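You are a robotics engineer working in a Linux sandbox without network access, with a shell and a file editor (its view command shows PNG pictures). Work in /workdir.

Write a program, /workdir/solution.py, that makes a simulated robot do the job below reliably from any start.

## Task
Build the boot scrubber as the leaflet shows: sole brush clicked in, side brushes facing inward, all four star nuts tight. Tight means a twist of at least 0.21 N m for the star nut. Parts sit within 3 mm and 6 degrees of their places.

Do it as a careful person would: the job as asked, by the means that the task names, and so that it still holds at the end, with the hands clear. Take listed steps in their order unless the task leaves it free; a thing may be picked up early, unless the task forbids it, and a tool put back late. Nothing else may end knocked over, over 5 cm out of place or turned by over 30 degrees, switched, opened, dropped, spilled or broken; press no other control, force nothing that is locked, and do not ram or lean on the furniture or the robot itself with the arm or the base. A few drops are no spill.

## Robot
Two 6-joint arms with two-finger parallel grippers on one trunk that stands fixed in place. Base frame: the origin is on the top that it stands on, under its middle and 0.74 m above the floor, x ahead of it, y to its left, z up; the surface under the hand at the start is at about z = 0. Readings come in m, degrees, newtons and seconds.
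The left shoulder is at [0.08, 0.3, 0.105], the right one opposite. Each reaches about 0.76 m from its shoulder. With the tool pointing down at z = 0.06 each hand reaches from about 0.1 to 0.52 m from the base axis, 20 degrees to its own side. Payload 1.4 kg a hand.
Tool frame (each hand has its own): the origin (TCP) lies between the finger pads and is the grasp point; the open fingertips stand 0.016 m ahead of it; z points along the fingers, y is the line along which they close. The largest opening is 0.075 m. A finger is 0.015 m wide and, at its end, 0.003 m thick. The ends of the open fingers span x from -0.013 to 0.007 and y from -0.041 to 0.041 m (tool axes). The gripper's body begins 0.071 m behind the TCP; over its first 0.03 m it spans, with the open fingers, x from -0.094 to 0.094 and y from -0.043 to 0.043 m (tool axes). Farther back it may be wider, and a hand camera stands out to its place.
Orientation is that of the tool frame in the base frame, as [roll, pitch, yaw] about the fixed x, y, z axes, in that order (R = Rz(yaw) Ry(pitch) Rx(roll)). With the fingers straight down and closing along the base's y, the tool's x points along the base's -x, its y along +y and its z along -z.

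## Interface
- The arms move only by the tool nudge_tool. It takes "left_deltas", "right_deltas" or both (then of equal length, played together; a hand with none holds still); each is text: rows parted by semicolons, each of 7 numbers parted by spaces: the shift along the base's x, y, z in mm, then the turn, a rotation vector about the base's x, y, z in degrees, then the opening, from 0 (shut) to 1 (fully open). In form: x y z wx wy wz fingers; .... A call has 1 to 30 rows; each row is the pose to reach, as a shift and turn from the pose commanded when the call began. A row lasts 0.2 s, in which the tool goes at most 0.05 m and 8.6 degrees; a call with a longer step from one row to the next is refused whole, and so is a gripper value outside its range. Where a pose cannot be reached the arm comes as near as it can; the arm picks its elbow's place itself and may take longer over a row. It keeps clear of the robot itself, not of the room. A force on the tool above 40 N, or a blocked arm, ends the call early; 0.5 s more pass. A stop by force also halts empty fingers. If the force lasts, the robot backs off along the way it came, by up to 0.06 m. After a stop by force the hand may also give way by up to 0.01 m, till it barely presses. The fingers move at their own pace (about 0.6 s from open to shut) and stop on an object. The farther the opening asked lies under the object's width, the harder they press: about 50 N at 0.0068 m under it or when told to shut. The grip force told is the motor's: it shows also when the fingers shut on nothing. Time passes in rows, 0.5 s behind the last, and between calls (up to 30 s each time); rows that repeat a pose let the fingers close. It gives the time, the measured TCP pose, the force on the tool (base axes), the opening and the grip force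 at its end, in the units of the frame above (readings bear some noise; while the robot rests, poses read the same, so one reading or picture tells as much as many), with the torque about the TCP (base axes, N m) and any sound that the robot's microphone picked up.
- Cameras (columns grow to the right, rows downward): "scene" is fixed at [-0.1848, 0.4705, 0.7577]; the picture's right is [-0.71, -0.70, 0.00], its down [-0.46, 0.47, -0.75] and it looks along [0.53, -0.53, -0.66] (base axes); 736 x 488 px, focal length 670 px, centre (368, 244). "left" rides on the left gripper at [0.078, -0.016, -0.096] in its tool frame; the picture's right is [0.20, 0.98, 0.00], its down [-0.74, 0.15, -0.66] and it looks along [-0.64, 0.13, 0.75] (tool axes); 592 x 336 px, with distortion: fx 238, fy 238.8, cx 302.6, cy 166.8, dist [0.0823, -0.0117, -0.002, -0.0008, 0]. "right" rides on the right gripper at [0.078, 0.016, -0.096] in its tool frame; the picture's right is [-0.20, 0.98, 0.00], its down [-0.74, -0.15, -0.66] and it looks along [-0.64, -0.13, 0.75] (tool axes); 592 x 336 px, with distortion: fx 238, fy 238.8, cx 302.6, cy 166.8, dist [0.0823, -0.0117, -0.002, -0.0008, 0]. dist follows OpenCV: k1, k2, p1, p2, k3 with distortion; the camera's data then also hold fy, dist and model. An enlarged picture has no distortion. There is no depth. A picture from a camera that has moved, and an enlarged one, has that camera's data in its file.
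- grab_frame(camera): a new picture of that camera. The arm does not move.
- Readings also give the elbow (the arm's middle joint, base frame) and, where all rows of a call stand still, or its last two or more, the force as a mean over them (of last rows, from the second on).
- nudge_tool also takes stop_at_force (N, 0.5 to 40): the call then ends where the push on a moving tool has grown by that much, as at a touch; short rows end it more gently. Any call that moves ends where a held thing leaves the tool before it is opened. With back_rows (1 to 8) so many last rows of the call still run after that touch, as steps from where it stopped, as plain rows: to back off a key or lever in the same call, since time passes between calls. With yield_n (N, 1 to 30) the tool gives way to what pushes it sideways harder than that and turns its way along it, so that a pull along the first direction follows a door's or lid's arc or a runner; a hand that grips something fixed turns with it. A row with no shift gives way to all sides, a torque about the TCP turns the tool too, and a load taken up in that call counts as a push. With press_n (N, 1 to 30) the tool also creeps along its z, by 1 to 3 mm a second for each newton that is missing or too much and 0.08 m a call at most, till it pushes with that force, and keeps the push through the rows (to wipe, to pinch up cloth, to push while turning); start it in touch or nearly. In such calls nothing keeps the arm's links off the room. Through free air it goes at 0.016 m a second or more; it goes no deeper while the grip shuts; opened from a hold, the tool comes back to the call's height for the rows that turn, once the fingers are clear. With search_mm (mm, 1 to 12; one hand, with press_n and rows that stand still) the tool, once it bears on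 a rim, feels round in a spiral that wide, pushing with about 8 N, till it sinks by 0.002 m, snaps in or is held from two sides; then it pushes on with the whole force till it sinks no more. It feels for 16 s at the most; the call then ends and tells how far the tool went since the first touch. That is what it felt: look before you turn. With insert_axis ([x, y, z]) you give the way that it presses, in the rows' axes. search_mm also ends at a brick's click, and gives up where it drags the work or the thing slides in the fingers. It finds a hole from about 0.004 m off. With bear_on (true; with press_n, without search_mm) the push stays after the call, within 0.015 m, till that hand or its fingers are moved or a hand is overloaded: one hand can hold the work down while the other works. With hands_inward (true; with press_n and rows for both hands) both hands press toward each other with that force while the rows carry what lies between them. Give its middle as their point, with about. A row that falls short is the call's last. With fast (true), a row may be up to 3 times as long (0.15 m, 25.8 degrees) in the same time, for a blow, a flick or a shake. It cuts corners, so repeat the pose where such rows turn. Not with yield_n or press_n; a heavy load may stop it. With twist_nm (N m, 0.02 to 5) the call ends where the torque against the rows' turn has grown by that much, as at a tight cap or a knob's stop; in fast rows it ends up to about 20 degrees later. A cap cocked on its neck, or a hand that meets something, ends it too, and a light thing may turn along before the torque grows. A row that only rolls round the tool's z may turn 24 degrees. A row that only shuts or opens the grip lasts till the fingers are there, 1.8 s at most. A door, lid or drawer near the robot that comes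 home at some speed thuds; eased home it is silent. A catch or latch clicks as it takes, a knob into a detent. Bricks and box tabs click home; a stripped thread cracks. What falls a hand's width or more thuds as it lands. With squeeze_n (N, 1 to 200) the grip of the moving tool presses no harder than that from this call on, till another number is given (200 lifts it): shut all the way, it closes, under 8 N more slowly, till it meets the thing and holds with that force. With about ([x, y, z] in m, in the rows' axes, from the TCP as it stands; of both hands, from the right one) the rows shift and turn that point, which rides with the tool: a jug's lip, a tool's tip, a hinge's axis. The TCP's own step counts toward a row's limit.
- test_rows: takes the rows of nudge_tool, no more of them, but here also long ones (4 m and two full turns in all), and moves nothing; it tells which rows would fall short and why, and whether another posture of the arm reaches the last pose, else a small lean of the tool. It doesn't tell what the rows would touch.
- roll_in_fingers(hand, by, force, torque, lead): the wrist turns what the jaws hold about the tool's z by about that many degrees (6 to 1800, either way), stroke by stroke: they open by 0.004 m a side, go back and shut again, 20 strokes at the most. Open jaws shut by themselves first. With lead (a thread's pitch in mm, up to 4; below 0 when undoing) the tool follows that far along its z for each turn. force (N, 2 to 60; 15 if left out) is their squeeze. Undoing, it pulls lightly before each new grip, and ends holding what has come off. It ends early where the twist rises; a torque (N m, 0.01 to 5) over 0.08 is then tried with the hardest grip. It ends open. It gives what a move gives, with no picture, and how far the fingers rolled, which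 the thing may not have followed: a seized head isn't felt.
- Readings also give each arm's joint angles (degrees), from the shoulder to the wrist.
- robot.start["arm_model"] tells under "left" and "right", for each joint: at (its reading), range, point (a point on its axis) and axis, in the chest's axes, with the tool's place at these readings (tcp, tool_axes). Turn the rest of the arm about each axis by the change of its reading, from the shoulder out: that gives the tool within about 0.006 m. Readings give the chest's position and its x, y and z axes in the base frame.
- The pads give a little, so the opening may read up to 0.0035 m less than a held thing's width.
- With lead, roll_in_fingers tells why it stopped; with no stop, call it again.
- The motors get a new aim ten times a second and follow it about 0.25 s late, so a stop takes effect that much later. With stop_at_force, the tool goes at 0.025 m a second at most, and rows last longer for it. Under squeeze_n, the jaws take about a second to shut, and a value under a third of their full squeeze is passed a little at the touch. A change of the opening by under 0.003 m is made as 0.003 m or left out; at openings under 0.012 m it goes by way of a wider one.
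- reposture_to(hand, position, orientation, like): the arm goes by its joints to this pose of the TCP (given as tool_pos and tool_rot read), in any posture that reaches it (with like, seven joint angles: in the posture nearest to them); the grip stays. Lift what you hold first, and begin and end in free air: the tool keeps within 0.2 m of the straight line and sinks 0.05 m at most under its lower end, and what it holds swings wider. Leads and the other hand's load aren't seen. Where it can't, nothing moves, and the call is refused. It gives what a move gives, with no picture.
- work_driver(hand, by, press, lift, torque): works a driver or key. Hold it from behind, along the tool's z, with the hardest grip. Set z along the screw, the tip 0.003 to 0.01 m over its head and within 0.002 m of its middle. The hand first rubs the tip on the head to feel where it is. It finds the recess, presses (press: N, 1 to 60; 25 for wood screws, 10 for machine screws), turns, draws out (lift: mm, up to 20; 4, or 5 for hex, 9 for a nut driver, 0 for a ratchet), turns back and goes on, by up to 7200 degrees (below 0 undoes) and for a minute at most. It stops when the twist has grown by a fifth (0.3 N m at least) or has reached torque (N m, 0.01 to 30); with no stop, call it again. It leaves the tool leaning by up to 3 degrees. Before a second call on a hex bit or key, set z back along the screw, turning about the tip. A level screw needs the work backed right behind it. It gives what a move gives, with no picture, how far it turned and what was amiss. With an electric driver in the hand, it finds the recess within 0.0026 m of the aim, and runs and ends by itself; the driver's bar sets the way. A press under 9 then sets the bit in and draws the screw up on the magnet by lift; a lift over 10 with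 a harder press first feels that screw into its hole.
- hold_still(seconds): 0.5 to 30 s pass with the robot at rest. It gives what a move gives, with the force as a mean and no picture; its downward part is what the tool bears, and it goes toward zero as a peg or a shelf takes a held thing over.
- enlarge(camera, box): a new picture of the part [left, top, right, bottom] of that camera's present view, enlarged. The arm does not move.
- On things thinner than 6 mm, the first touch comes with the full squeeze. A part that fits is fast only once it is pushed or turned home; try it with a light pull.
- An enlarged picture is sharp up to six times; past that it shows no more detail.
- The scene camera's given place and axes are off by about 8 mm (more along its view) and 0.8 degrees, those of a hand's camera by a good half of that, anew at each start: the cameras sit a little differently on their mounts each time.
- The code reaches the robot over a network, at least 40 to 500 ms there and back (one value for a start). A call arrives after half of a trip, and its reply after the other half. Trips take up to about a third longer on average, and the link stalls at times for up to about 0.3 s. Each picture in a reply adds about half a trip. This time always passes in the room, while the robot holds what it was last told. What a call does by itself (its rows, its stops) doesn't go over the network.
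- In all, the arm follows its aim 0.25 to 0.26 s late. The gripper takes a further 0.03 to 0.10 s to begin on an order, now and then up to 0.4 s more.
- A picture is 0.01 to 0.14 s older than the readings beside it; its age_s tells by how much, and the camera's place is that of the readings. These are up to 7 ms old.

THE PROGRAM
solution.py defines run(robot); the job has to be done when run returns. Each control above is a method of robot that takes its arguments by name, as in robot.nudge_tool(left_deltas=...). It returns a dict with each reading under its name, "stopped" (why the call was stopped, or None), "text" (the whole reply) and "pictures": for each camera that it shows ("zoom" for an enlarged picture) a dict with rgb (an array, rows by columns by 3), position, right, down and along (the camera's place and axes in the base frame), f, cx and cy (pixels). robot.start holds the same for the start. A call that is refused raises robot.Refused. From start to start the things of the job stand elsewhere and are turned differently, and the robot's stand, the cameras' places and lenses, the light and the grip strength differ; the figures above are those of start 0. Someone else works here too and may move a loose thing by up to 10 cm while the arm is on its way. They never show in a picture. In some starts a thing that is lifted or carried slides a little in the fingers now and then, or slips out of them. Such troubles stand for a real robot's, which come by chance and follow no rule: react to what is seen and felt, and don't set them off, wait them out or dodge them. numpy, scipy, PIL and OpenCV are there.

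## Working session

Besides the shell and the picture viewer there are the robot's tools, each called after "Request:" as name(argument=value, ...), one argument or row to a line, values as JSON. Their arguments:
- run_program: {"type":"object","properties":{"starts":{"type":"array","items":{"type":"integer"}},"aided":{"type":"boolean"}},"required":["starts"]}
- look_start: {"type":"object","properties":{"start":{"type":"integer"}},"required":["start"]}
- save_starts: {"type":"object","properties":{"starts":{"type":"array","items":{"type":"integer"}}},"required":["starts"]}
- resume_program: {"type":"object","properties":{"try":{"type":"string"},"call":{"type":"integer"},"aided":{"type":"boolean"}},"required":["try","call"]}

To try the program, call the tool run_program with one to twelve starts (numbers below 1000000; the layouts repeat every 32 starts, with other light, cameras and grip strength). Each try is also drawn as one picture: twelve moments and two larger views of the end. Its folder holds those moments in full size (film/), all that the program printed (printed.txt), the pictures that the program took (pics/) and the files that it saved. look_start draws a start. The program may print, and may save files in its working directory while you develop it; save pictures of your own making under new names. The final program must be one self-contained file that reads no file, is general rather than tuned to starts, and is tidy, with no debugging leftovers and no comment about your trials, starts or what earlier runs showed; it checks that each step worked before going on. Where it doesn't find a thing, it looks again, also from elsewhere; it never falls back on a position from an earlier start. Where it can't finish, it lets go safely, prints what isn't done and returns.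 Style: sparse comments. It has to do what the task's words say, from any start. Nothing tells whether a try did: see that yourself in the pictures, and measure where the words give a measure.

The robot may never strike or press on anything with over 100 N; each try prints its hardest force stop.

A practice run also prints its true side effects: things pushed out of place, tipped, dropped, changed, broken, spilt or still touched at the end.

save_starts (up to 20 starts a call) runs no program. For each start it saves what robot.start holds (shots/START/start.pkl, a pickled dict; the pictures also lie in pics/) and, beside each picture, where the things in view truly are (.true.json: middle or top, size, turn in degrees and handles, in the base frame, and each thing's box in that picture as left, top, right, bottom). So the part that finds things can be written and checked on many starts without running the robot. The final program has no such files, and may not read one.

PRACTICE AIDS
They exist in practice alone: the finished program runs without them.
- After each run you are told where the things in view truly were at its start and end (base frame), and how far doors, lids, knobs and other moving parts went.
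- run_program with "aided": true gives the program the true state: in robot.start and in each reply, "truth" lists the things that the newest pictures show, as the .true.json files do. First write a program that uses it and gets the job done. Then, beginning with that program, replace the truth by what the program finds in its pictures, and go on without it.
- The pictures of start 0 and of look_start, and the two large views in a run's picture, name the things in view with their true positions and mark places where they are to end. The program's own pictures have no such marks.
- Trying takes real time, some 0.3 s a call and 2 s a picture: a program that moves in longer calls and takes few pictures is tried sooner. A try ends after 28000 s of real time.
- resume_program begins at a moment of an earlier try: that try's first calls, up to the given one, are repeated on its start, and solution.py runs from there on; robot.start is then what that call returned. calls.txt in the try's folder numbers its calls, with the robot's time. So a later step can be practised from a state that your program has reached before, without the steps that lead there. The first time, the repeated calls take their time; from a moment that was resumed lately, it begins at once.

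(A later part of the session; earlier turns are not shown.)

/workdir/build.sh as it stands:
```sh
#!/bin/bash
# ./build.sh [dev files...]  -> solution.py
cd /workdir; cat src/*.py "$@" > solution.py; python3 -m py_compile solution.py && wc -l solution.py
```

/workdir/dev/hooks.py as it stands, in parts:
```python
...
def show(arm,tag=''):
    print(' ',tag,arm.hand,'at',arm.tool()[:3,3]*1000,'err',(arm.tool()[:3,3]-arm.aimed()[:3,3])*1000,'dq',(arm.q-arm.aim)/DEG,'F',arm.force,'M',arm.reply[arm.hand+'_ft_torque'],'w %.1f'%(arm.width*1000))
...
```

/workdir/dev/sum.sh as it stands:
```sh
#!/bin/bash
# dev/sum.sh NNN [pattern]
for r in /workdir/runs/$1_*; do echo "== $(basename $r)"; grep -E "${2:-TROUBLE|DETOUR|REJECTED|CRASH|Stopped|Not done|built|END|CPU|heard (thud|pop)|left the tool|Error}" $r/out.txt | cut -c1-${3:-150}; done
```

View /workdir/runs/030_start4/pics/000_scene.png

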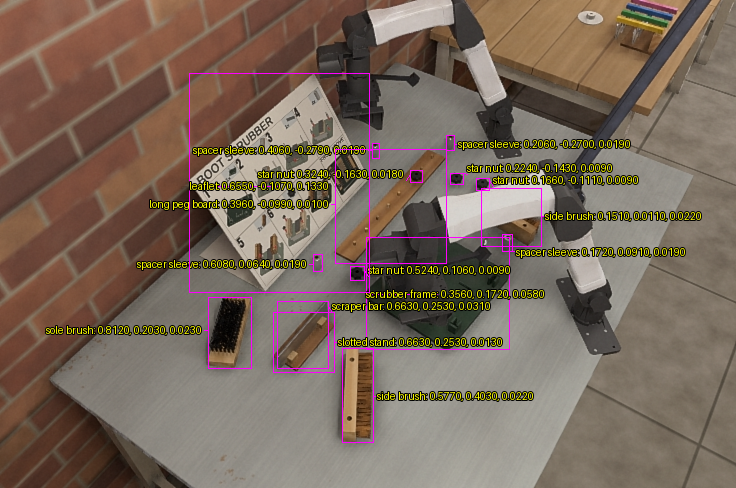

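```bash
cd /workdir && sed -n 60,170p src/a_kin.py; cat dev/top.py | head -30 | cut -c1-220; time python3 dev/offline.py 4
```

```text
def unit(v):
    v = np.asarray(v, float)
    return v / (np.linalg.norm(v, axis=-1, keepdims=True) + 1e-12)


def wrap(a):
    return (a + np.pi) % (2 * np.pi) - np.pi


def ramp(x, a, b):
    return np.clip((x - a) / (b - a), 0, 1)


def twist(x):
    return pose(rot(x[3:6]), x[:3])


def untwist(T):
    return np.r_[T[:3, 3], rotvec(T[:3, :3])]


def shifted(T, d):
    return pose(T[:3, :3], T[:3, 3] + d)


def backed(T, d):
    return shifted(T, -d * T[:3, 2])


def between(A, B, u):
    return pose(rot(u * rotvec(B[:3, :3] @ A[:3, :3].T)) @ A[:3, :3], A[:3, 3] + u * (B[:3, 3] - A[:3, 3]))


def apart(A, B):
    """Distance and angle between two poses."""
    cos = (np.sum(A[:3, :3] * B[:3, :3]) - 1) / 2
    return np.linalg.norm(A[:3, 3] - B[:3, 3]), np.arccos(np.clip(cos, -1, 1))


def yaw_of(T):
    return np.arctan2(T[1, 0] - T[0, 1], T[0, 0] + T[1, 1])


# ---------------------------------------------------------------- arm geometry

BASE = {"left": np.array([0.06, 0.3, 0.105]), "right": np.array([0.06, -0.3, 0.105])}
Q_LOW = np.radians([-148, -88, 22, -88, -88, -118])
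Q_HIGH = np.radians([148, 118, 175, 88, 88, 118])
FLANGE = np.array([[0, 0, 1.0], [0, 1, 0], [-1, 0, 0]])
FORE = np.hypot(0.245, 0.06)
FORE_TILT = np.arctan2(0.06, 0.245)


def chain(hand, q):
    """Tool pose, and the point and axis of each joint."""
    R1 = rz(q[0])
    R2 = R1 @ ry(q[1])
    R3 = R1 @ ry(q[1] + q[2] - np.pi / 2)
    R4 = R1 @ ry(q[1] + q[2] + q[3] - np.pi / 2)
    R6 = R4 @ rz(q[4]) @ rx(q[5])
    shoulder = BASE[hand] + R1[:, 0] * 0.02
    elbow = shoulder + R2[:, 2] * 0.264
    wrist = elbow + R3 @ [0.245, 0, 0.06]
    centre = wrist + R4[:, 0] * 0.074
    T = pose(R6 @ FLANGE, centre + R6 @ [0.1663, 0, -0.044])
    points = np.array([BASE[hand], shoulder, elbow, wrist, centre, centre])
    return T, points, np.array([UP, R1[:, 1], R1[:, 1], R1[:, 1], R4[:, 2], R6[:, 0]])


def fk(hand, q):
    return chain(hand, q)[0]


def ik(hand, T):
    """Joint angles for a tool pose, limits unchecked; None beyond the arm's length."""
    R6 = T[:3, :3] @ FLANGE.T
    w = T[:3, 3] - R6 @ [0.1663, 0, -0.044] - BASE[hand]
    q1 = np.arctan2(w[1], w[0])
    A = rz(-q1) @ R6
    q5 = np.arcsin(np.clip(A[1, 0], -1, 1))
    pitch = np.arctan2(-A[2, 0], A[0, 0])
    q6 = np.arctan2(-A[1, 2], A[1, 1])
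    r = np.hypot(w[0], w[1]) - 0.02 - 0.074 * np.cos(pitch)
    z = w[2] + 0.074 * np.sin(pitch)
    d = np.hypot(r, z)
    if not 0.05 < d < 0.264 + FORE - 1e-4:
        return None
    q2 = np.arctan2(r, z) - np.arccos((0.264 ** 2 + d * d - FORE ** 2) / (2 * 0.264 * d))
    q3 = np.pi + FORE_TILT - np.arccos((0.264 ** 2 + FORE ** 2 - d * d) / (2 * 0.264 * FORE))
    return np.array([q1, q2, q3, wrap(pitch - q2 - q3 + np.pi / 2), q5, q6])


def margin(q):
    """Degrees to the nearest joint limit."""
    return -90.0 if q is None else float(np.degrees(min((q - Q_LOW).min(), (Q_HIGH - q).min())))


def bearing(hand, point):
    return np.arctan2(*(point - BASE[hand])[1::-1])


def read_pose(reply, hand):
    R = Rotation.from_euler("xyz", reply[hand + "_tool_rot"], degrees=True).as_matrix()
    return pose(R, reply[hand + "_tool_pos"])


def tool_down(heading, lean=0.0):
    """Fingers down, the camera behind them as seen along heading, the tips leaning toward heading."""
    return rz(heading) @ ry(np.pi / 2 - lean) @ FLANGE
exec(open('/workdir/dev/offline.py').read())
def top(job,mark=None,sc=450):
    im=np.full((int(.95*sc),int(1.5*sc),3),235,np.uint8);px=lambda P:np.int32(np.c_[(.75-P[:,1])*sc,(.95-P[:,0])*sc])
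    for t in [Thing('frame',job.frame.T)]+job.things:
        for h in t.shape.hulls: cv2.polylines(im,[cv2.convexHull(px(apply(t.T,h)))],True,(0,0,255) if t is mark else (60,60,60),1)
    for h in HANDS:
        c=tuple(px(BASE[h][None])[0].tolist());cv2.circle(im,c,int(.05*sc),(200,0,0),1);cv2.circle(im,c,int(.5*sc),(220,190,190),1)
    return label(im,str(job.n))
if sys.argv[0].endswith('top.py'):
  ims=[]
  for n,xy in ((4,(.66,.25)),(22,(.68,.32)),(16,(.51,.17)),(27,(.5,.16)),(29,(.49,.61)),(28,(.53,.09)),(7,(.67,-.25)),(7,(.46,-.13)),(0,(.47,-.41))):
    job=true_job(n);t=min([t for t in job.things if t.kind in ORDER],key=lambda t:np.linalg.norm(t.middle()[:2]-xy));ims.append(top(job,t,400))
    s=''
    for arm in job.arms.values():
        gs=[S@g for g,c in GRIPS[t.kind] for S in ALIKE[t.kind]] if t.T[2,2]>.95 else [g for g,c in lying_grips(t)]
        r=[]
        for g in gs:
            G=t.T@g;qs=[job.cal.joints(arm.hand,T) for T in (G,shifted(G,UP*.03),hover(t.kind,G))];m=[margin(q) for q in qs]
            r.append((min(m),lean(G),m,job.clearance(arm,qs[0],width_in(t.kind,g)+.01,False)*1000 if qs[0] is not None else -99))
        r.sort(key=lambda x:-min(x[0],x[3]));s+='\n   '+arm.hand[0]+' r=%.2f rel=%.0f '%(np.linalg.norm((t.middle()-BASE[arm.hand])[:2]),wrap(yaw_of(t.T)-bearing(arm.hand,t.middle()))/DEG)+' '.join('[l%.0f m%s c%.1f]'%(x
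    print(n,t.kind,s)
  save('top',ims,3)
4 20s  |so NONE(0 ways,0.81,0.20) |sc l5(sk7) |sl l2 r2 r2 l2 |si l2 l3 |nu l2 l3 r3 r4 | l187 l142 l225 l165
real	0m21.616s
user	0m20.995s
sys	0m0.113s
```

```bash
cd /workdir && rm -rf /tmp/src_031 && cp -r src /tmp/src_031 && ./build.sh dev/hooks.py
```

```text
2711 solution.py
```

Request:
run_program(
  starts=[163,166,174,191,167,171,176,190,183,182,173,184],
)

```text
start 163: the program ran to its end; ended at 1576 s after 694 calls; force stops 0; side effects: none; picture: runs/031_start163/film.png
truly, at the start (base frame, m): scrubber frame middle [0.243, 0.03, 0.058], turned -169.0 degrees; side brush middle [0.215, 0.371, 0.022], turned 137.0 degrees; side brush middle [0.332, -0.29, 0.022], turned -34.0 degrees; scraper bar middle [0.476, 0.201, 0.031], turned -103.0 degrees; spacer sleeve middle [0.447, -0.039, 0.019], turned 97.0 degrees; spacer sleeve middle [0.435, -0.097, 0.019], turned -145.0 degrees; spacer sleeve middle [0.375, -0.159, 0.019], turned 113.0 degrees; spacer sleeve middle [0.426, -0.168, 0.019], turned 121.0 degrees; sole brush middle [0.374, 0.337, 0.023], turned -4.0 degrees; star nut middle [0.552, 0.09, 0.009], turned -41.0 degrees; star nut middle [0.597, -0.151, 0.009], turned -101.0 degrees; star nut middle [0.426, 0.04, 0.009], turned 36.0 degrees; star nut middle [0.094, -0.173, 0.009], turned 29.0 degrees; slotted stand middle [0.476, 0.201, 0.013], turned -103.0 degrees; long peg board middle [0.5, -0.14, 0.01], turned -90.0 degrees; leaflet middle [0.697, 0.102, 0.133], turned -89.0 degrees
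truly, at the end (base frame, m): scrubber frame middle [0.243, 0.03, 0.058], turned -169.0 degrees; side brush middle [0.327, 0.031, 0.076], turned -169.0 degrees; side brush middle [0.164, -0.001, 0.076], turned 11.0 degrees; scraper bar middle [0.224, 0.122, 0.039], turned 11.0 degrees; spacer sleeve middle [0.163, -0.063, 0.035], turned 64.0 degrees; spacer sleeve middle [0.139, 0.057, 0.035], turned -175.0 degrees; sole brush middle [0.245, 0.016, 0.039], turned -169.0 degrees; star nut middle [0.163, -0.064, 0.107], turned -134.0 degrees; star nut middle [0.139, 0.058, 0.107], turned -85.0 degrees; star nut middle [0.328, 0.095, 0.107], turned 45.0 degrees; star nut middle [0.094, -0.173, 0.009], turned 29.0 degrees; long peg board middle [0.5, -0.14, 0.01], turned -90.0 degrees

start 166: the program ran to its end; ended at 2135 s after 736 calls; force stops 0; side effects: none; picture: runs/031_start166/film.png
truly, at the start (base frame, m): scrubber frame middle [0.291, -0.001, 0.058], turned 102.0 degrees; side brush middle [0.31, 0.402, 0.022], turned -1.0 degrees; side brush middle [0.206, -0.289, 0.022], turned -170.0 degrees; scraper bar middle [0.465, 0.306, 0.031], turned -89.0 degrees; spacer sleeve middle [0.411, 0.202, 0.019], turned 29.0 degrees; spacer sleeve middle [0.533, 0.149, 0.019], turned -133.0 degrees; spacer sleeve middle [0.469, 0.143, 0.019], turned 101.0 degrees; spacer sleeve middle [0.595, -0.256, 0.019], turned -100.0 degrees; sole brush middle [0.26, 0.257, 0.023], turned -97.0 degrees; star nut middle [0.396, -0.423, 0.009], turned -79.0 degrees; star nut middle [0.549, -0.07, 0.009], turned -13.0 degrees; star nut middle [0.579, -0.363, 0.009], turned -35.0 degrees; star nut middle [0.423, -0.202, 0.009], turned 148.0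 degrees; slotted stand middle [0.465, 0.306, 0.013], turned -89.0 degrees; long peg board middle [0.5, -0.14, 0.01], turned -90.0 degrees; leaflet middle [0.69, 0.015, 0.133], turned -93.0 degrees
truly, at the end (base frame, m): scrubber frame middle [0.291, -0.001, 0.058], turned 102.0 degrees; side brush middle [0.259, 0.077, 0.076], turned -78.0 degrees; side brush middle [0.294, -0.085, 0.076], turned 102.0 degrees; scraper bar middle [0.382, 0.019, 0.039], turned 102.0 degrees; spacer sleeve middle [0.196, 0.078, 0.035], turned 150.0 degrees; sole brush middle [0.276, -0.004, 0.039], turned -78.0 degrees; star nut middle [0.196, 0.077, 0.107], turned 30.0 degrees; star nut middle [0.317, 0.103, 0.107], turned 8.0 degrees; star nut middle [0.357, -0.085, 0.107], turned 137.0 degrees

start 174: the program ran to its end; ended at 1801 s after 770 calls; force stops 0; side effects: none; picture: runs/031_start174/film.png
truly, at the start (base frame, m): scrubber frame middle [0.258, 0.071, 0.058], turned 94.0 degrees; side brush middle [0.229, 0.44, 0.022], turned -95.0 degrees; side brush middle [0.238, -0.238, 0.022], turned 155.0 degrees; scraper bar middle [0.469, 0.357, 0.031], turned -91.0 degrees; spacer sleeve middle [0.402, 0.43, 0.019], turned 60.0 degrees; spacer sleeve middle [0.414, 0.184, 0.019], turned 104.0 degrees; spacer sleeve middle [0.421, -0.142, 0.019], turned -28.0 degrees; sole brush middle [0.3, 0.324, 0.023], turned -108.0 degrees; star nut middle [0.537, -0.328, 0.009], turned -113.0 degrees; star nut middle [0.554, 0.215, 0.009], turned -108.0 degrees; star nut middle [0.371, -0.286, 0.009], turned -1.0 degrees; star nut middle [0.437, -0.198, 0.009], turned 0.0 degrees; slotted stand middle [0.469, 0.357, 0.013], turned -91.0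 degrees; long peg board middle [0.5, -0.04, 0.01], turned -90.0 degrees; leaflet middle [0.691, 0.087, 0.133], turned -91.0 degrees
truly, at the end (base frame, m): scrubber frame middle [0.258, 0.071, 0.058], turned 93.0 degrees; side brush middle [0.239, 0.153, 0.076], turned -87.0 degrees; side brush middle [0.249, -0.012, 0.076], turned 94.0 degrees; scraper bar middle [0.351, 0.078, 0.039], turned 93.0 degrees; spacer sleeve middle [0.188, -0.029, 0.035], turned -103.0 degrees; spacer sleeve middle [0.176, 0.163, 0.035], turned 151.0 degrees; sole brush middle [0.244, 0.07, 0.039], turned -86.0 degrees; star nut middle [0.176, 0.162, 0.107], turned -76.0 degrees; star nut middle [0.3, 0.17, 0.107], turned -155.0 degrees; star nut middle [0.188, -0.029, 0.107], turned 22.0 degrees; star nut middle [0.312, -0.022, 0.107], turned -3.0 degrees

start 191: the program ran to its end; ended at 2049 s after 800 calls; force stops 0; side effects: none; picture: runs/031_start191/film.png
truly, at the start (base frame, m): scrubber frame middle [0.283, -0.007, 0.058], turned -99.0 degrees; side brush middle [0.305, 0.282, 0.022], turned 55.0 degrees; side brush middle [0.29, -0.218, 0.022], turned -87.0 degrees; scraper bar middle [0.456, 0.31, 0.031], turned -97.0 degrees; spacer sleeve middle [0.533, 0.343, 0.019], turned 112.0 degrees; spacer sleeve middle [0.194, 0.169, 0.019], turned -107.0 degrees; spacer sleeve middle [0.529, 0.129, 0.019], turned 5.0 degrees; spacer sleeve middle [0.442, 0.089, 0.008], turned 58.0 degrees; sole brush middle [0.297, 0.445, 0.023], turned -55.0 degrees; star nut middle [0.447, -0.396, 0.009], turned -136.0 degrees; star nut middle [0.548, -0.066, 0.009], turned 95.0 degrees; star nut middle [0.145, -0.214, 0.009], turned 134.0 degrees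; star nut middle [0.613, -0.347, 0.009], turned -173.0 degrees; slotted stand middle [0.456, 0.31, 0.013], turned -97.0 degrees; long peg board middle [0.482, -0.144, 0.01], turned -92.0 degrees; leaflet middle [0.686, 0.013, 0.133], turned -90.0 degrees
truly, at the end (base frame, m): scrubber frame middle [0.283, -0.007, 0.058], turned -99.0 degrees; side brush middle [0.284, -0.091, 0.076], turned 81.0 degrees; side brush middle [0.31, 0.072, 0.076], turned -99.0 degrees; scraper bar middle [0.191, 0.007, 0.039], turned 81.0 degrees; spacer sleeve middle [0.221, -0.095, 0.035], turned 52.0 degrees; spacer sleeve middle [0.344, -0.113, 0.035], turned -137.0 degrees; sole brush middle [0.297, -0.009, 0.039], turned -99.0 degrees; star nut middle [0.344, -0.114, 0.107], turned -146.0 degrees; star nut middle [0.25, 0.095, 0.107], turned 83.0 degrees; star nut middle [0.221, -0.095, 0.107], turned -146.0 degrees; star nut middle [0.373, 0.076, 0.107], turned -140.0 degrees

start 167: the program ran to its end; ended at 1851 s after 795 calls; force stops 0; side effects: none; picture: runs/031_start167/film.png
truly, at the start (base frame, m): scrubber frame middle [0.227, -0.038, 0.058], turned 82.0 degrees; side brush middle [0.225, 0.384, 0.022], turned -154.0 degrees; side brush middle [0.378, -0.375, 0.022], turned 19.0 degrees; scraper bar middle [0.428, 0.325, 0.031], turned -92.0 degrees; spacer sleeve middle [0.407, -0.088, 0.019], turned -20.0 degrees; spacer sleeve middle [0.418, 0.076, 0.019], turned 75.0 degrees; spacer sleeve middle [0.556, -0.185, 0.019], turned -107.0 degrees; spacer sleeve middle [0.392, 0.192, 0.019], turned 104.0 degrees; sole brush middle [0.222, 0.204, 0.023], turned -84.0 degrees; star nut middle [0.538, 0.116, 0.009], turned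 -48.0 degrees; star nut middle [0.455, -0.127, 0.014], turned -87.0 degrees; star nut middle [0.669, -0.252, 0.009], turned -15.0 degrees; star nut middle [0.523, -0.282, 0.018], turned 25.0 degrees; slotted stand middle [0.428, 0.325, 0.013], turned -92.0 degrees; long peg board middle [0.5, -0.14, 0.01], turned -90.0 degrees; leaflet middle [0.684, 0.0, 0.133], turned -90.0 degrees
truly, at the end (base frame, m): scrubber frame middle [0.227, -0.038, 0.058], turned 82.0 degrees; side brush middle [0.225, 0.046, 0.076], turned -98.0 degrees; side brush middle [0.202, -0.118, 0.076], turned 82.0 degrees; scraper bar middle [0.32, -0.05, 0.039], turned 83.0 degrees; sole brush middle [0.213, -0.036, 0.039], turned -98.0 degrees; star nut middle [0.139, -0.123, 0.107], turned -139.0 degrees; star nut middle [0.262, -0.139, 0.107], turned 119.0 degrees; star nut middle [0.682, -0.245, 0.009], turned 17.0 degrees; star nut middle [0.164, 0.068, 0.107], turned 65.0 degrees; slotted stand middle [0.427, 0.325, 0.013], turned -93.0 degrees

start 171: the program ran to its end; ended at 1303 s after 605 calls; force stops 0; side effects: bs knob1 is still touched; picture: runs/031_start171/film.png
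truly, at the start (base frame, m): scrubber frame middle [0.249, -0.128, 0.058], turned 180.0 degrees; side brush middle [0.304, 0.368, 0.022], turned 19.0 degrees; side brush middle [0.383, -0.358, 0.022], turned 10.0 degrees; scraper bar middle [0.455, 0.213, 0.031], turned -105.0 degrees; spacer sleeve middle [0.517, 0.102, 0.019], turned 120.0 degrees; spacer sleeve middle [0.49, -0.228, 0.028], turned -106.0 degrees; spacer sleeve middle [0.405, -0.011, 0.019], turned -161.0 degrees; spacer sleeve middle [0.524, -0.305, 0.028], turned -174.0 degrees; sole brush middle [0.248, 0.096, 0.023], turned -153.0 degrees; star nut middle [0.458, -0.459, 0.009], turned 105.0 degrees; star nut middle [0.417, -0.132, 0.009], turned -171.0 degrees; star nut middle [0.478, -0.409, 0.013], turned 5.0 degrees; slotted stand middle [0.455, 0.213, 0.013], turned -105.0 degrees; long peg board middle [0.5, -0.19, 0.01], turned -90.0 degrees; leaflet middle [0.688, 0.045, 0.133], turned -91.0 degrees
truly, at the end (base frame, m): scrubber frame middle [0.249, -0.128, 0.058], turned 180.0 degrees; side brush middle [0.167, -0.142, 0.076], turned 0.0 degrees; side brush middle [0.332, -0.144, 0.076], turned 180.0 degrees; scraper bar middle [0.249, -0.035, 0.039], turned 180.0 degrees; spacer sleeve middle [0.345, -0.081, 0.035], turned 98.0 degrees; spacer sleeve middle [0.153, -0.08, 0.035], turned 119.0 degrees; sole brush middle [0.249, -0.143, 0.039], turned 180.0 degrees; star nut middle [0.458, -0.459, 0.009], turned 105.0 degrees; star nut middle [0.431, -0.057, 0.094], turned -142.0 degrees; star nut middle [0.344, -0.205, 0.107], turned -94.0 degrees; star nut middle [0.477, -0.41, 0.012], turned 5.0 degrees; long peg board middle [0.501, -0.19, 0.01], turned -90.0 degrees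; leaflet middle [0.688, 0.045, 0.133], turned -91.0 degrees; slotted stand middle [0.457, 0.213, 0.013], turned -105.0 degrees

start 176: the program ran to its end; ended at 1869 s after 757 calls; force stops 0; side effects: none; picture: runs/031_start176/film.png
truly, at the start (base frame, m): scrubber frame middle [0.271, -0.081, 0.058], turned 16.0 degrees; side brush middle [0.157, 0.155, 0.022], turned 83.0 degrees; side brush middle [0.297, -0.371, 0.022], turned 83.0 degrees; scraper bar middle [0.514, 0.175, 0.031], turned -105.0 degrees; spacer sleeve middle [0.382, 0.124, 0.019], turned 47.0 degrees; spacer sleeve middle [0.393, -0.269, 0.019], turned 117.0 degrees; spacer sleeve middle [0.417, -0.36, 0.019], turned -53.0 degrees; spacer sleeve middle [0.258, -0.275, 0.019], turned 115.0 degrees; sole brush middle [0.233, 0.339, 0.023], turned -93.0 degrees; star nut middle [0.273, -0.49, 0.009], turned 178.0 degrees; star nut middle [0.462, -0.518, 0.009], turned -99.0 degrees; star nut middle [0.339, -0.276, 0.009], turned 31.0 degrees; star nut middle [0.441, -0.271, 0.009], turned 173.0 degrees; long peg board middle [0.5, -0.24, 0.01], turned -90.0 degrees; slotted stand middle [0.514, 0.175, 0.013], turned -105.0 degrees; leaflet middle [0.671, -0.198, 0.133], turned -81.0 degrees
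truly, at the end (base frame, m): scrubber frame middle [0.271, -0.081, 0.058], turned 16.0 degrees; side brush middle [0.188, -0.09, 0.076], turned 16.0 degrees; side brush middle [0.347, -0.045, 0.076], turned -164.0 degrees; scraper bar middle [0.296, -0.171, 0.039], turned -164.0 degrees; spacer sleeve middle [0.191, -0.153, 0.035], turned 49.0 degrees; spacer sleeve middle [0.157, -0.034, 0.035], turned -150.0 degrees; spacer sleeve middle [0.343, 0.019, 0.035], turned 74.0 degrees; sole brush middle [0.267, -0.067, 0.039], turned 16.0 degrees; star nut middle [0.192, -0.153, 0.107], turned -129.0 degrees; star nut middle [0.343, 0.019, 0.107], turned -55.0 degrees; star nut middle [0.158, -0.034, 0.107], turned 77.0 degrees; star nut middle [0.377, -0.101, 0.107], turned 172.0 degrees

start 190: the program ran to its end; ended at 1255 s after 509 calls; force stops 0; side effects: none; picture: runs/031_start190/film.png
truly, at the start (base frame, m): scrubber frame middle [0.299, -0.091, 0.058], turned -87.0 degrees; side brush middle [0.225, 0.275, 0.022], turned -32.0 degrees; side brush middle [0.354, -0.442, 0.022], turned 4.0 degrees; scraper bar middle [0.465, 0.239, 0.031], turned -107.0 degrees; spacer sleeve middle [0.52, 0.083, 0.019], turned 12.0 degrees; spacer sleeve middle [0.461, 0.066, 0.019], turned -86.0 degrees; spacer sleeve middle [0.482, -0.413, 0.028], turned 123.0 degrees; spacer sleeve middle [0.555, -0.435, 0.008], turned -94.0 degrees; sole brush middle [0.192, 0.122, 0.023], turned -82.0 degrees; star nut middle [0.402, 0.109, 0.009], turned -128.0 degrees; star nut middle [0.337, -0.273, 0.009], turned 22.0 degrees; star nut middle [0.414, -0.301, 0.009], turned -75.0 degrees; star nut middle [0.589, -0.373, 0.009], turned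 5.0 degrees; slotted stand middle [0.465, 0.239, 0.013], turned -107.0 degrees; long peg board middle [0.5, -0.24, 0.01], turned -90.0 degrees; leaflet middle [0.689, -0.042, 0.133], turned -88.0 degrees
truly, at the end (base frame, m): scrubber frame middle [0.299, -0.091, 0.058], turned -87.0 degrees; side brush middle [0.225, 0.275, 0.022], turned -32.0 degrees; side brush middle [0.354, -0.442, 0.022], turned 4.0 degrees; scraper bar middle [0.495, 0.181, 0.008], turned -121.0 degrees; spacer sleeve middle [0.52, 0.083, 0.019], turned 12.0 degrees; spacer sleeve middle [0.461, 0.066, 0.019], turned -86.0 degrees; spacer sleeve middle [0.482, -0.413, 0.028], turned 123.0 degrees; spacer sleeve middle [0.555, -0.435, 0.008], turned -94.0 degrees; sole brush middle [0.313, -0.091, 0.039], turned -87.0 degrees; star nut middle [0.402, 0.109, 0.009], turned -128.0 degrees; star nut middle [0.337, -0.273, 0.009], turned 22.0 degrees; star nut middle [0.414, -0.301, 0.009], turned -75.0 degrees; star nut middle [0.589, -0.373, 0.009], turned 5.0 degrees; slotted stand middle [0.464, 0.239, 0.013], turned -108.0 degrees

start 183: the program ran to its end; ended at 1870 s after 802 calls; force stops 0; side effects: none; picture: runs/031_start183/film.png
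truly, at the start (base frame, m): scrubber frame middle [0.231, 0.099, 0.058], turned -163.0 degrees; side brush middle [0.179, 0.51, 0.022], turned -39.0 degrees; side brush middle [0.131, -0.106, 0.022], turned 95.0 degrees; scraper bar middle [0.453, 0.363, 0.031], turned -76.0 degrees; spacer sleeve middle [0.552, 0.196, 0.019], turned -107.0 degrees; spacer sleeve middle [0.467, 0.221, 0.019], turned -29.0 degrees; spacer sleeve middle [0.342, -0.093, 0.019], turned 106.0 degrees; spacer sleeve middle [0.429, 0.178, 0.019], turned 31.0 degrees; sole brush middle [0.3, 0.298, 0.023], turned 83.0 degrees; star nut middle [0.443, -0.27, 0.009], turned -176.0 degrees; star nut middle [0.54, -0.065, 0.01], turned 55.0 degrees; star nut middle [0.29, -0.287, 0.009], turned -109.0 degrees; star nut middle [0.378, -0.174, 0.009], turned 63.0 degrees; slotted stand middle [0.453, 0.363, 0.013], turned -76.0 degrees; long peg board middle [0.5, -0.04, 0.01], turned -90.0 degrees; leaflet middle [0.691, 0.087, 0.133], turned -87.0 degrees
truly, at the end (base frame, m): scrubber frame middle [0.231, 0.099, 0.058], turned -163.0 degrees; side brush middle [0.315, 0.11, 0.076], turned -163.0 degrees; side brush middle [0.157, 0.061, 0.076], turned 17.0 degrees; scraper bar middle [0.203, 0.189, 0.039], turned 17.0 degrees; spacer sleeve middle [0.162, -0.002, 0.035], turned -150.0 degrees; spacer sleeve middle [0.126, 0.117, 0.035], turned 41.0 degrees; sole brush middle [0.236, 0.085, 0.039], turned 17.0 degrees; star nut middle [0.346, 0.054, 0.107], turned -179.0 degrees; star nut middle [0.309, 0.173, 0.107], turned 25.0 degrees; star nut middle [0.162, -0.002, 0.107], turned -78.0 degrees; star nut middle [0.126, 0.116, 0.107], turned 128.0 degrees

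start 182: the program ran to its end; ended at 2149 s after 767 calls; force stops 0; side effects: none; picture: runs/031_start182/film.png
truly, at the start (base frame, m): scrubber frame middle [0.348, 0.152, 0.058], turned -141.0 degrees; side brush middle [0.484, 0.455, 0.022], turned 52.0 degrees; side brush middle [0.149, 0.0, 0.022], turned -135.0 degrees; scraper bar middle [0.675, 0.324, 0.031], turned -111.0 degrees; spacer sleeve middle [0.156, 0.091, 0.019], turned 130.0 degrees; spacer sleeve middle [0.586, 0.086, 0.019], turned 28.0 degrees; spacer sleeve middle [0.368, -0.269, 0.019], turned 72.0 degrees; spacer sleeve middle [0.198, -0.13, 0.019], turned 128.0 degrees; sole brush middle [0.429, 0.357, 0.023], turned -147.0 degrees; star nut middle [0.316, -0.058, 0.009], turned 122.0 degrees; star nut middle [0.079, -0.096, 0.009], turned -62.0 degrees; star nut middle [0.183, -0.202, 0.009], turned 31.0 degrees; star nut middle [0.319, -0.301, 0.009], turned 122.0 degrees; long peg board middle [0.396, -0.099, 0.01], turned -135.0 degrees; leaflet middle [0.633, -0.137, 0.133], turned -134.0 degrees; slotted stand middle [0.675, 0.324, 0.013], turned -111.0 degrees
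truly, at the end (base frame, m): scrubber frame middle [0.348, 0.152, 0.058], turned -141.0 degrees; side brush middle [0.292, 0.089, 0.076], turned 39.0 degrees; side brush middle [0.421, 0.193, 0.076], turned -141.0 degrees; scraper bar middle [0.29, 0.225, 0.039], turned -141.0 degrees; spacer sleeve middle [0.244, 0.129, 0.035], turned 88.0 degrees; spacer sleeve middle [0.393, 0.248, 0.035], turned -16.0 degrees; spacer sleeve middle [0.321, 0.032, 0.035], turned 171.0 degrees; spacer sleeve middle [0.471, 0.152, 0.035], turned 116.0 degrees; sole brush middle [0.357, 0.14, 0.039], turned -141.0 degrees; star nut middle [0.243, 0.129, 0.107], turned 124.0 degrees; star nut middle [0.393, 0.249, 0.107], turned -1.0 degrees; star nut middle [0.47, 0.152, 0.107], turned 48.0 degrees; star nut middle [0.321, 0.032, 0.107], turned 150.0 degrees

start 173: the program ran to its end; ended at 2173 s after 832 calls; force stops 0; side effects: none; picture: runs/031_start173/film.png
truly, at the start (base frame, m): scrubber frame middle [0.283, 0.073, 0.058], turned 177.0 degrees; side brush middle [0.171, 0.449, 0.022], turned -25.0 degrees; side brush middle [0.29, -0.117, 0.022], turned -88.0 degrees; scraper bar middle [0.487, 0.361, 0.031], turned -86.0 degrees; spacer sleeve middle [0.475, 0.236, 0.019], turned 144.0 degrees; spacer sleeve middle [0.654, -0.183, 0.019], turned -159.0 degrees; spacer sleeve middle [0.346, -0.302, 0.019], turned -29.0 degrees; sole brush middle [0.345, 0.402, 0.023], turned -1.0 degrees; star nut middle [0.423, -0.19, 0.009], turned 158.0 degrees; star nut middle [0.282, -0.221, 0.009], turned 114.0 degrees; star nut middle [0.424, -0.13, 0.009], turned -85.0 degrees; star nut middle [0.487, -0.044, 0.018], turned 28.0 degrees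; slotted stand middle [0.487, 0.361, 0.013], turned -86.0 degrees; long peg board middle [0.503, -0.044, 0.01], turned -90.0 degrees; leaflet middle [0.666, 0.103, 0.133], turned -87.0 degrees
truly, at the end (base frame, m): scrubber frame middle [0.283, 0.073, 0.058], turned 177.0 degrees; side brush middle [0.365, 0.052, 0.076], turned 177.0 degrees; side brush middle [0.199, 0.063, 0.076], turned -3.0 degrees; scraper bar middle [0.288, 0.166, 0.039], turned 177.0 degrees; spacer sleeve middle [0.19, 0.125, 0.035], turned -141.0 degrees; sole brush middle [0.282, 0.058, 0.039], turned 177.0 degrees; star nut middle [0.19, 0.126, 0.107], turned -175.0 degrees; star nut middle [0.183, 0.002, 0.107], turned 159.0 degrees; star nut middle [0.374, -0.009, 0.107], turned -98.0 degrees; star nut middle [0.382, 0.114, 0.107], turned 60.0 degrees

start 184: the program ran to its end; ended at 1762 s after 767 calls; force stops 0; side effects: none; picture: runs/031_start184/film.png
truly, at the start (base frame, m): scrubber frame middle [0.311, 0.034, 0.058], turned -104.0 degrees; side brush middle [0.268, 0.391, 0.022], turned 79.0 degrees; side brush middle [0.316, -0.262, 0.022], turned -101.0 degrees; scraper bar middle [0.468, 0.285, 0.031], turned -92.0 degrees; spacer sleeve middle [0.511, 0.169, 0.019], turned 170.0 degrees; spacer sleeve middle [0.2, -0.142, 0.019], turned 74.0 degrees; spacer sleeve middle [0.532, 0.213, 0.019], turned 120.0 degrees; spacer sleeve middle [0.55, -0.004, 0.019], turned -117.0 degrees; sole brush middle [0.279, 0.258, 0.023], turned 98.0 degrees; star nut middle [0.384, -0.153, 0.009], turned 163.0 degrees; star nut middle [0.377, -0.444, 0.009], turned 177.0 degrees; star nut middle [0.38, -0.353, 0.009], turned 76.0 degrees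; star nut middle [0.614, -0.258, 0.009], turned -110.0 degrees; slotted stand middle [0.468, 0.285, 0.013], turned -92.0 degrees; long peg board middle [0.5, -0.14, 0.01], turned -90.0 degrees; leaflet middle [0.678, 0.039, 0.133], turned -90.0 degrees
truly, at the end (base frame, m): scrubber frame middle [0.311, 0.034, 0.058], turned -104.0 degrees; side brush middle [0.305, -0.05, 0.076], turned 76.0 degrees; side brush middle [0.344, 0.111, 0.076], turned -104.0 degrees; scraper bar middle [0.22, 0.058, 0.039], turned 76.0 degrees; spacer sleeve middle [0.241, -0.047, 0.035], turned 89.0 degrees; spacer sleeve middle [0.361, -0.078, 0.035], turned -82.0 degrees; sole brush middle [0.325, 0.031, 0.039], turned 76.0 degrees; star nut middle [0.408, 0.109, 0.107], turned 110.0 degrees; star nut middle [0.361, -0.077, 0.107], turned -146.0 degrees; star nut middle [0.241, -0.047, 0.107], turned 105.0 degrees; star nut middle [0.288, 0.139, 0.107], turned -86.0 degrees
```

```bash
cd /workdir; dev/sum.sh 031 "TROUBLE|built|Not done|CPU|CRASH|Stopped|DETOUR|HANDOVER" 150
```

```text
== 031_start163
302|619 DETOUR side brush left cost 1.3 lean 0 skew 0 open 75 [342. 282.   0.] cpu 0.8
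313|645 DETOUR side brush left cost 0.0 lean -0 skew 0 open 0 [342. 318.   0.] cpu 0.7
615|1435 TROUBLE no free way for the left arm
628|1463 TROUBLE left hand out of reach, approached as far as the arm can
641|1491 TROUBLE right hand out of reach, approached as far as the arm can
652|1514 TROUBLE the nut lies otherwise than it seemed
663|1534 TROUBLE right hand out of reach, approached as far as the arm can
673|1545 TROUBLE right hand out of reach, approached as far as the arm can
684|1562 TROUBLE right hand out of reach, approached as far as the arm can
694|1576 TROUBLE right hand out of reach, approached as far as the arm can
694|1576 CRASH Traceback (most recent call last):
694|1576 CPU 170 s, 313 MB
== 031_start166
736|2134 The boot scrubber is built.
736|2134 CPU 147 s, 310 MB
== 031_start167
641|1566 TROUBLE the nut isn't where it was
682|1634 TROUBLE the nut isn't where it was
720|1708 TROUBLE the nut isn't where it was
757|1778 TROUBLE the nut isn't where it was
795|1850 TROUBLE the nut isn't where it was
795|1850 CRASH Traceback (most recent call last):
795|1850 CPU 204 s, 310 MB
== 031_start171
219|455 TROUBLE the sleeve isn't where it was
343|734 TROUBLE the side brush isn't where it was
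384|810 DETOUR side brush left cost 0.7 lean 10 skew 0 open 75 [306. 102.   0.] cpu 0.8
393|829 DETOUR side brush left cost 0.0 lean 9 skew 0 open 0 [234. 102.   0.] cpu 0.8
539|1185 TROUBLE stopped in row 6 (right hand): the held thing left the tool; the commanded pose is now the measured one
580|1252 DETOUR nut None False cpu 0.2
593|1288 DETOUR nut None False cpu 0.2
593|1288 DETOUR nut None False cpu 0.2
593|1288 TROUBLE the nut can't be brought to its place
596|1293 DETOUR nut None False cpu 0.2
596|1293 DETOUR nut None False cpu 0.2
596|1293 TROUBLE the nut can't be brought to its place
599|1296 DETOUR nut None False cpu 0.2
599|1296 DETOUR nut None False cpu 0.2
599|1296 TROUBLE the nut can't be brought to its place
602|1299 DETOUR nut None False cpu 0.2
602|1299 DETOUR nut None False cpu 0.2
602|1299 TROUBLE the nut can't be brought to its place
605|1302 DETOUR nut None False cpu 0.2
605|1302 DETOUR nut None False cpu 0.2
605|1302 TROUBLE the nut can't be brought to its place
605|1302 CRASH Traceback (most recent call last):
605|1302 CPU 190 s, 315 MB
== 031_start173
142|372 TROUBLE the sole brush doesn't click in
357|871 DETOUR side brush left cost 1.7 lean -10 skew 0 open 75 [342. 282.   0.] cpu 0.9
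367|896 DETOUR side brush left cost 0.0 lean -11 skew 0 open 0 [378. 354.  -0.] cpu 0.9
404|984 TROUBLE the side brush doesn't go in
832|2172 The boot scrubber is built.
832|2172 CPU 180 s, 312 MB
== 031_start174
303|624 TROUBLE the side brush isn't where it was
770|1800 The boot scrubber is built.
770|1800 CPU 164 s, 306 MB
== 031_start176
81|155 DETOUR sole brush left cost 2.7 lean -20 skew 0 open 75 [342. 282.   0.] cpu 2.1
90|203 DETOUR sole brush left cost 0.0 lean -20 skew 0 open 0 [342. 246.  -0.] cpu 0.7
133|301 DETOUR scraper bar left cost 4.3 lean 0 skew 7 open 29 [234.  66.  -0.] cpu 1.1
143|327 DETOUR scraper bar left cost 0.0 lean -1 skew 0 open 0 [234.  66.  -0.] cpu 0.6
324|721 DETOUR side brush right cost 0.6 lean 10 skew 0 open 75 [198. 102.   0.] cpu 0.9
334|747 DETOUR side brush right cost 0.0 lean 10 skew 0 open 0 [ 378. -474.    0.] cpu 1.1
757|1869 The boot scrubber is built.
757|1869 CPU 161 s, 311 MB
== 031_start182
421|1123 TROUBLE the nut isn't where it was
767|2149 The boot scrubber is built.
767|2149 CPU 173 s, 314 MB
== 031_start183
201|442 TROUBLE the sleeve doesn't go in
802|1870 The boot scrubber is built.
802|1870 CPU 167 s, 310 MB
== 031_start184
273|540 DETOUR side brush right cost 0.6 lean 10 skew 0 open 75 [ 234. -186.    0.] cpu 1.4
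283|566 DETOUR side brush right cost 0.0 lean 10 skew 0 open 0 [ 234. -186.    0.] cpu 0.8
294|593 TROUBLE the side brush isn't where it was
767|1762 The boot scrubber is built.
767|1762 CPU 164 s, 312 MB
== 031_start190
161|424 TROUBLE stopped in row 14 (right hand): the held thing left the tool; the commanded pose is now the measured one
205|526 DETOUR sole brush None False cpu 0.5
205|526 HANDOVER sole brush left (array([-79., -14., 148.,  16.,  58., 102.]), array([0.27, 0.09, 0.13]), 'cost 8.3', array([-0. , 40. , 18.5])) cpu 1
214|570 TROUBLE the sole brush lies otherwise than it seemed
218|575 DETOUR sole brush None False cpu 0.6
218|575 HANDOVER sole brush right (array([38., 38., 76., 25., 46., 25.]), array([0.38, 0.12, 0.11]), 'cost 6.3', array([ -0.  , -40.  ,  18.61])) cpu 
229|612 DETOUR sole brush None False cpu 0.5
229|612 HANDOVER sole brush right (array([32., 37., 89.,  8., 54., 49.]), array([0.4, 0.1, 0.1]), 'cost 5.6', array([ -0.  , -40.  ,  18.61])) cpu 1.5
301|792 TROUBLE stopped in row 6 (left hand): the held thing left the tool; the commanded pose is now the measured one
345|888 TROUBLE the scraper bar isn't where it was
387|979 TROUBLE the scraper bar isn't where it was
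427|1066 TROUBLE the scraper bar isn't where it was
468|1156 TROUBLE the scraper bar isn't where it was
509|1254 TROUBLE the scraper bar isn't where it was
509|1254 CRASH Traceback (most recent call last):
509|1254 CPU 290 s, 312 MB
== 031_start191
239|551 DETOUR sleeve left cost 1.5 lean 10 skew 0 open 42 [135.53 118.44   9.  ] cpu 10.5
253|598 DETOUR sleeve left cost 0.0 lean 12 skew 0 open 0 [365.79 440.56   9.  ] cpu 12.7
569|1440 TROUBLE the nut isn't where it was
800|2048 The boot scrubber is built.
800|2048 CPU 216 s, 311 MB
```

```bash
cd /workdir && cat > dev/show.sh <<'EOF'
#!/bin/bash
# dev/show.sh run from to [width]
awk -F'|' -v a=$2 -v b=$3 '$1+0>=a && $1+0<=b' /workdir/runs/$1/out.txt | sed -E 's/ dq \[[^]]*\]//; s/ M \[[^]]*\]//; s/ sd \[[^]]*\]//; s/ +/ /g' | cut -c1-${4:-190}
EOF
chmod +x dev/show.sh; dev/show.sh 031_start163 614 694 260 | grep -v "grip\|frame scene"
```

```text
614|1435 glide left at [133.77 56.54 150.12] err [ 0.04 -0.17 -1.56] F [ 0.3 1.1 -0.5] w 45.6
615|1435 frame left sup 0.65 645 x [ 0.29 -0.76 -0.32 -0.1 0.01 0.01] 
615|1435 thing nut sup 0.54 122 x [ 0.1 -0.57 0.45 0. -0.04 18.97]
615|1435 seat 2 off [-0.33 0.02 0.45]
615|1435 MISFIT nut 0.6
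615|1435 STEP fetch cpu 149
615|1435 PLAN nut [ 97.51 -171.44 8.94] tilt 0 seat 1 left cost 3.0 lean 40 skew 0 open 47 cpu 0.8
615|1435 route None cpu 0.3
615|1435 route None cpu 0.3
615|1435 TROUBLE no free way for the left arm
618|1438 STEP fetch cpu 154
618|1438 PLAN nut [ 97.51 -171.44 8.94] tilt 0 seat 1 left cost 4.0 lean 45 skew 0 open 55 cpu 0.8
623|1452 thing nut sup 0.65 145 x [ 1.07 0.26 -0.29 -0.05 -0.08 -0.61]
626|1459 settle left at [ 136.14 -159. 50.82] err [-0.21 0.27 -0.11] F [-0.6 0.5 -0.2] w 54.7
627|1459 thing nut sup 0.70 148 x [-0.41 0.11 0.31 0.03 -0.01 -0.08]
628|1463 ! left hand out of reach, approached as far as the arm can row 12 (row 12: the arm would meet the robot's body; short by 0.003 m and 0.0 degrees)
628|1463 TROUBLE left hand out of reach, approached as far as the arm can
630|1465 get_clear left 1
631|1467 glide left at [ 131.36 -161.04 47.43] err [-4.16 -2.46 0.98] F [-1. 0.6 0.1] w 68.7
632|1467 STEP fetch cpu 158
632|1467 PLAN nut [ 98.03 -170.89 8.97] tilt 0 seat 1 right cost 3.2 lean 15 skew 0 open 47 cpu 0.8
639|1489 thing nut sup 0.73 127 x [ 0.34 -1.81 0.17 -0.64 -0.36 -0.21]
641|1491 ! right hand out of reach, approached as far as the arm can row 2 (row 2: the arm would meet the robot's body; short by 0.009 m and 0.0 degrees)
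641|1491 TROUBLE right hand out of reach, approached as far as the arm can
643|1493 get_clear right 1
644|1495 glide right at [ 122.27 -189.33 109.93] err [-0.15 0.84 -3.93] F [-0.5 0.2 0. ] w 54.1
645|1495 STEP fetch cpu 160
645|1495 PLAN nut [ 98.79 -172.46 9.14] tilt 0 seat 1 left cost 3.0 lean 35 skew 0 open 55 cpu 0.7
652|1514 thing nut sup 0.73 126 x [-2.56 0.88 -0.05 0.25 0.15 0.41]
652|1514 TROUBLE the nut lies otherwise than it seemed
655|1516 STEP fetch cpu 161
655|1516 PLAN nut [ 96.11 -172.36 9.08] tilt 0 seat 1 right cost 4.1 lean 20 skew 0 open 41 cpu 0.8
661|1532 thing nut sup 0.73 130 x [ 2.23 -0.16 0.04 -0.01 0.06 -0.19]
663|1534 ! right hand out of reach, approached as far as the arm can row 1 (row 1: the arm would meet the robot's body; short by 0.006 m and 0.0 degrees)
663|1534 TROUBLE right hand out of reach, approached as far as the arm can
665|1536 get_clear right 1
666|1538 glide right at [ 56.16 -160.96 105.73] err [ 1.43 0.94 -7.38] F [0.4 0.4 0.4] w 54.1
667|1538 STEP fetch cpu 163
667|1538 PLAN nut [ 98.3 -171.87 9.12] tilt 0 seat 1 right cost 4.9 lean 15 skew 0 open 41 cpu 0.8
671|1542 thing nut sup 0.71 116 x [-0.8 0.48 -0.32 0.2 0.46 -0.02]
673|1545 ! right hand out of reach, approached as far as the arm can row 2 (row 2: the arm would meet the robot's body; short by 0.007 m and 0.0 degrees)
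673|1545 TROUBLE right hand out of reach, approached as far as the arm can
675|1546 get_clear right 1
676|1549 glide right at [ 69.88 -180.32 112.94] err [ 0.77 1.19 -3.5 ] F [ 1.8 -0.2 -0.4] w 54.1
677|1549 STEP fetch cpu 165
677|1549 PLAN nut [ 97.47 -171.64 8.8 ] tilt 0 seat 1 right cost 5.4 lean 15 skew 0 open 41 cpu 0.8
682|1560 thing nut sup 0.77 113 x [-0.01 -1.12 -0.17 -0.67 -0.27 -0.08]
684|1562 ! right hand out of reach, approached as far as the arm can row 3 (row 3: the arm would meet the robot's body; short by 0.007 m and 2.0 degrees)
684|1562 TROUBLE right hand out of reach, approached as far as the arm can
686|1564 get_clear right 1
687|1566 glide right at [ 123.21 -175.43 99.79] err [-0.84 2.02 -3.36] F [-2. -1.5 -0.7] w 54.1
688|1566 STEP fetch cpu 169
688|1566 PLAN nut [ 97.71 -172.63 8.63] tilt 0 seat 1 right cost 4.8 lean -20 skew 0 open 41 cpu 0.7
692|1573 thing nut sup 0.58 119 x [0.46 0.62 1.07 0.09 0.01 0.73]
694|1576 ! right hand out of reach, approached as far as the arm can row 2 (row 2: the arm would meet the robot's body; short by 0.01 m and 0.0 degrees)
694|1576 TROUBLE right hand out of reach, approached as far as the arm can
694|1576 CRASH Traceback (most recent call last):
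694|1576 CPU 170 s, 313 MB
```

```bash
cd /workdir && dev/show.sh 031_start167 628 722 | grep -v "frame scene\|cover"
```

```text
629|1541 glide right at [ 267.85 -148.49 151.72] err [0.01 0.98 0.08] F [-0.7 -0.4 0.4] w 45.9
630|1541 frame right sup 0.64 848 x [-0.09 0.29 -0.07 0.03 0.02 0.04] 
630|1541 thing nut sup 0.44 113 x [ -0.41 0.45 1.69 -0.06 0.02 -24.39]
630|1541 seat 0 off [0.49 0.07 1.69]
630|1541 MISFIT nut 1.8
630|1541 STEP fetch cpu 147
630|1541 PLAN nut [ 672.28 -252.51 9.17] tilt 0 seat 2 right cost 9.8 lean 45 skew 11 open 40 cpu 0.8
632|1549 grip right at [ 618.1 -279.84 71.15] err [-2.61 -2.92 5.08] F [-3. 0.3 -1.1] w 40.8
634|1549 thing nut sup 0.75 132 x [1.75 0.2 1.03 0. 0.01 2.72]
635|1551 grip right at [ 618.2 -279.74 71.15] err [-2.51 -2.82 5.08] F [-3.2 0.1 -0.7] w 40.8
638|1561 settle right at [ 633.65 -271.72 59.73] err [ 1.84 -0.67 3.05] F [-2. 1. -0.4] w 40.8
639|1561 thing nut sup 0.73 135 x [-0.43 0.38 -0.01 0.13 0.04 0.14]
640|1565 glide right at [ 658.55 -254.82 30.85] err [-1.33 0.96 5.46] F [ 0.3 -0.2 -0.1] w 40.8
641|1566 grip right at [ 658.65 -254.82 30.94] err [-1.22 0.96 5.54] F [-2.3 0.9 1. ] w 0.0
641|1566 TROUBLE the nut isn't where it was
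642|1566 grip right at [ 658.65 -254.82 30.94] err [-1.22 0.96 5.54] F [-1.9 -0.1 -0.1] w 0.0
643|1568 grip right at [ 658.65 -254.62 30.95] err [-1.23 1.16 5.56] F [ 0.1 -0.3 0.5] w 13.9
643|1568 get_clear right 1
644|1570 glide right at [ 634.95 -267.62 49.32] err [ 0.5 1.59 -3.88] F [ 1.5 -0.4 -0.1] w 13.9
645|1570 STEP survey_again (array([ 0.67, -0.25, 0.01]),)
673|1618 ADOPT nut 1 0.76(685,-245,@0) 0.39(331,-97,@0) 0.37(697,-243,@0) 0.35(336,-61,@0) 0.34(665,-246,@0) 0.34(334,-79,@0)
682|1634 EXAMINE nut 0.76 [ 687.94 -244.47 8.77] tilt 1 cpu 4.3
682|1634 ADOPT nut 0.53 0.76(688,-244,@1)
682|1634 STEP fetch cpu 159
682|1634 PLAN nut [ 687.94 -244.47 8.77] tilt 0 seat 2 None cpu 1.3
682|1634 TROUBLE the nut isn't where it was
683|1634 STEP survey_again (array([ 0.69, -0.24, 0.01]),)
711|1690 ADOPT nut 1 0.74(687,-245,@0) 0.36(93,-681,@0) 0.35(343,-13,@0) 0.34(337,-59,@0) 0.32(335,-77,@0) 0.32(698,-245,@0)
720|1708 EXAMINE nut 0.75 [ 687.82 -244.74 8.77] tilt 0 cpu 5.5
720|1708 ADOPT nut 0.53 0.75(688,-245,@0)
720|1708 STEP fetch cpu 173
720|1708 PLAN nut [ 687.82 -244.74 8.77] tilt 0 seat 2 None cpu 1.6
720|1708 TROUBLE the nut isn't where it was
721|1708 STEP survey_again (array([ 0.69, -0.24, 0.01]),)
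```

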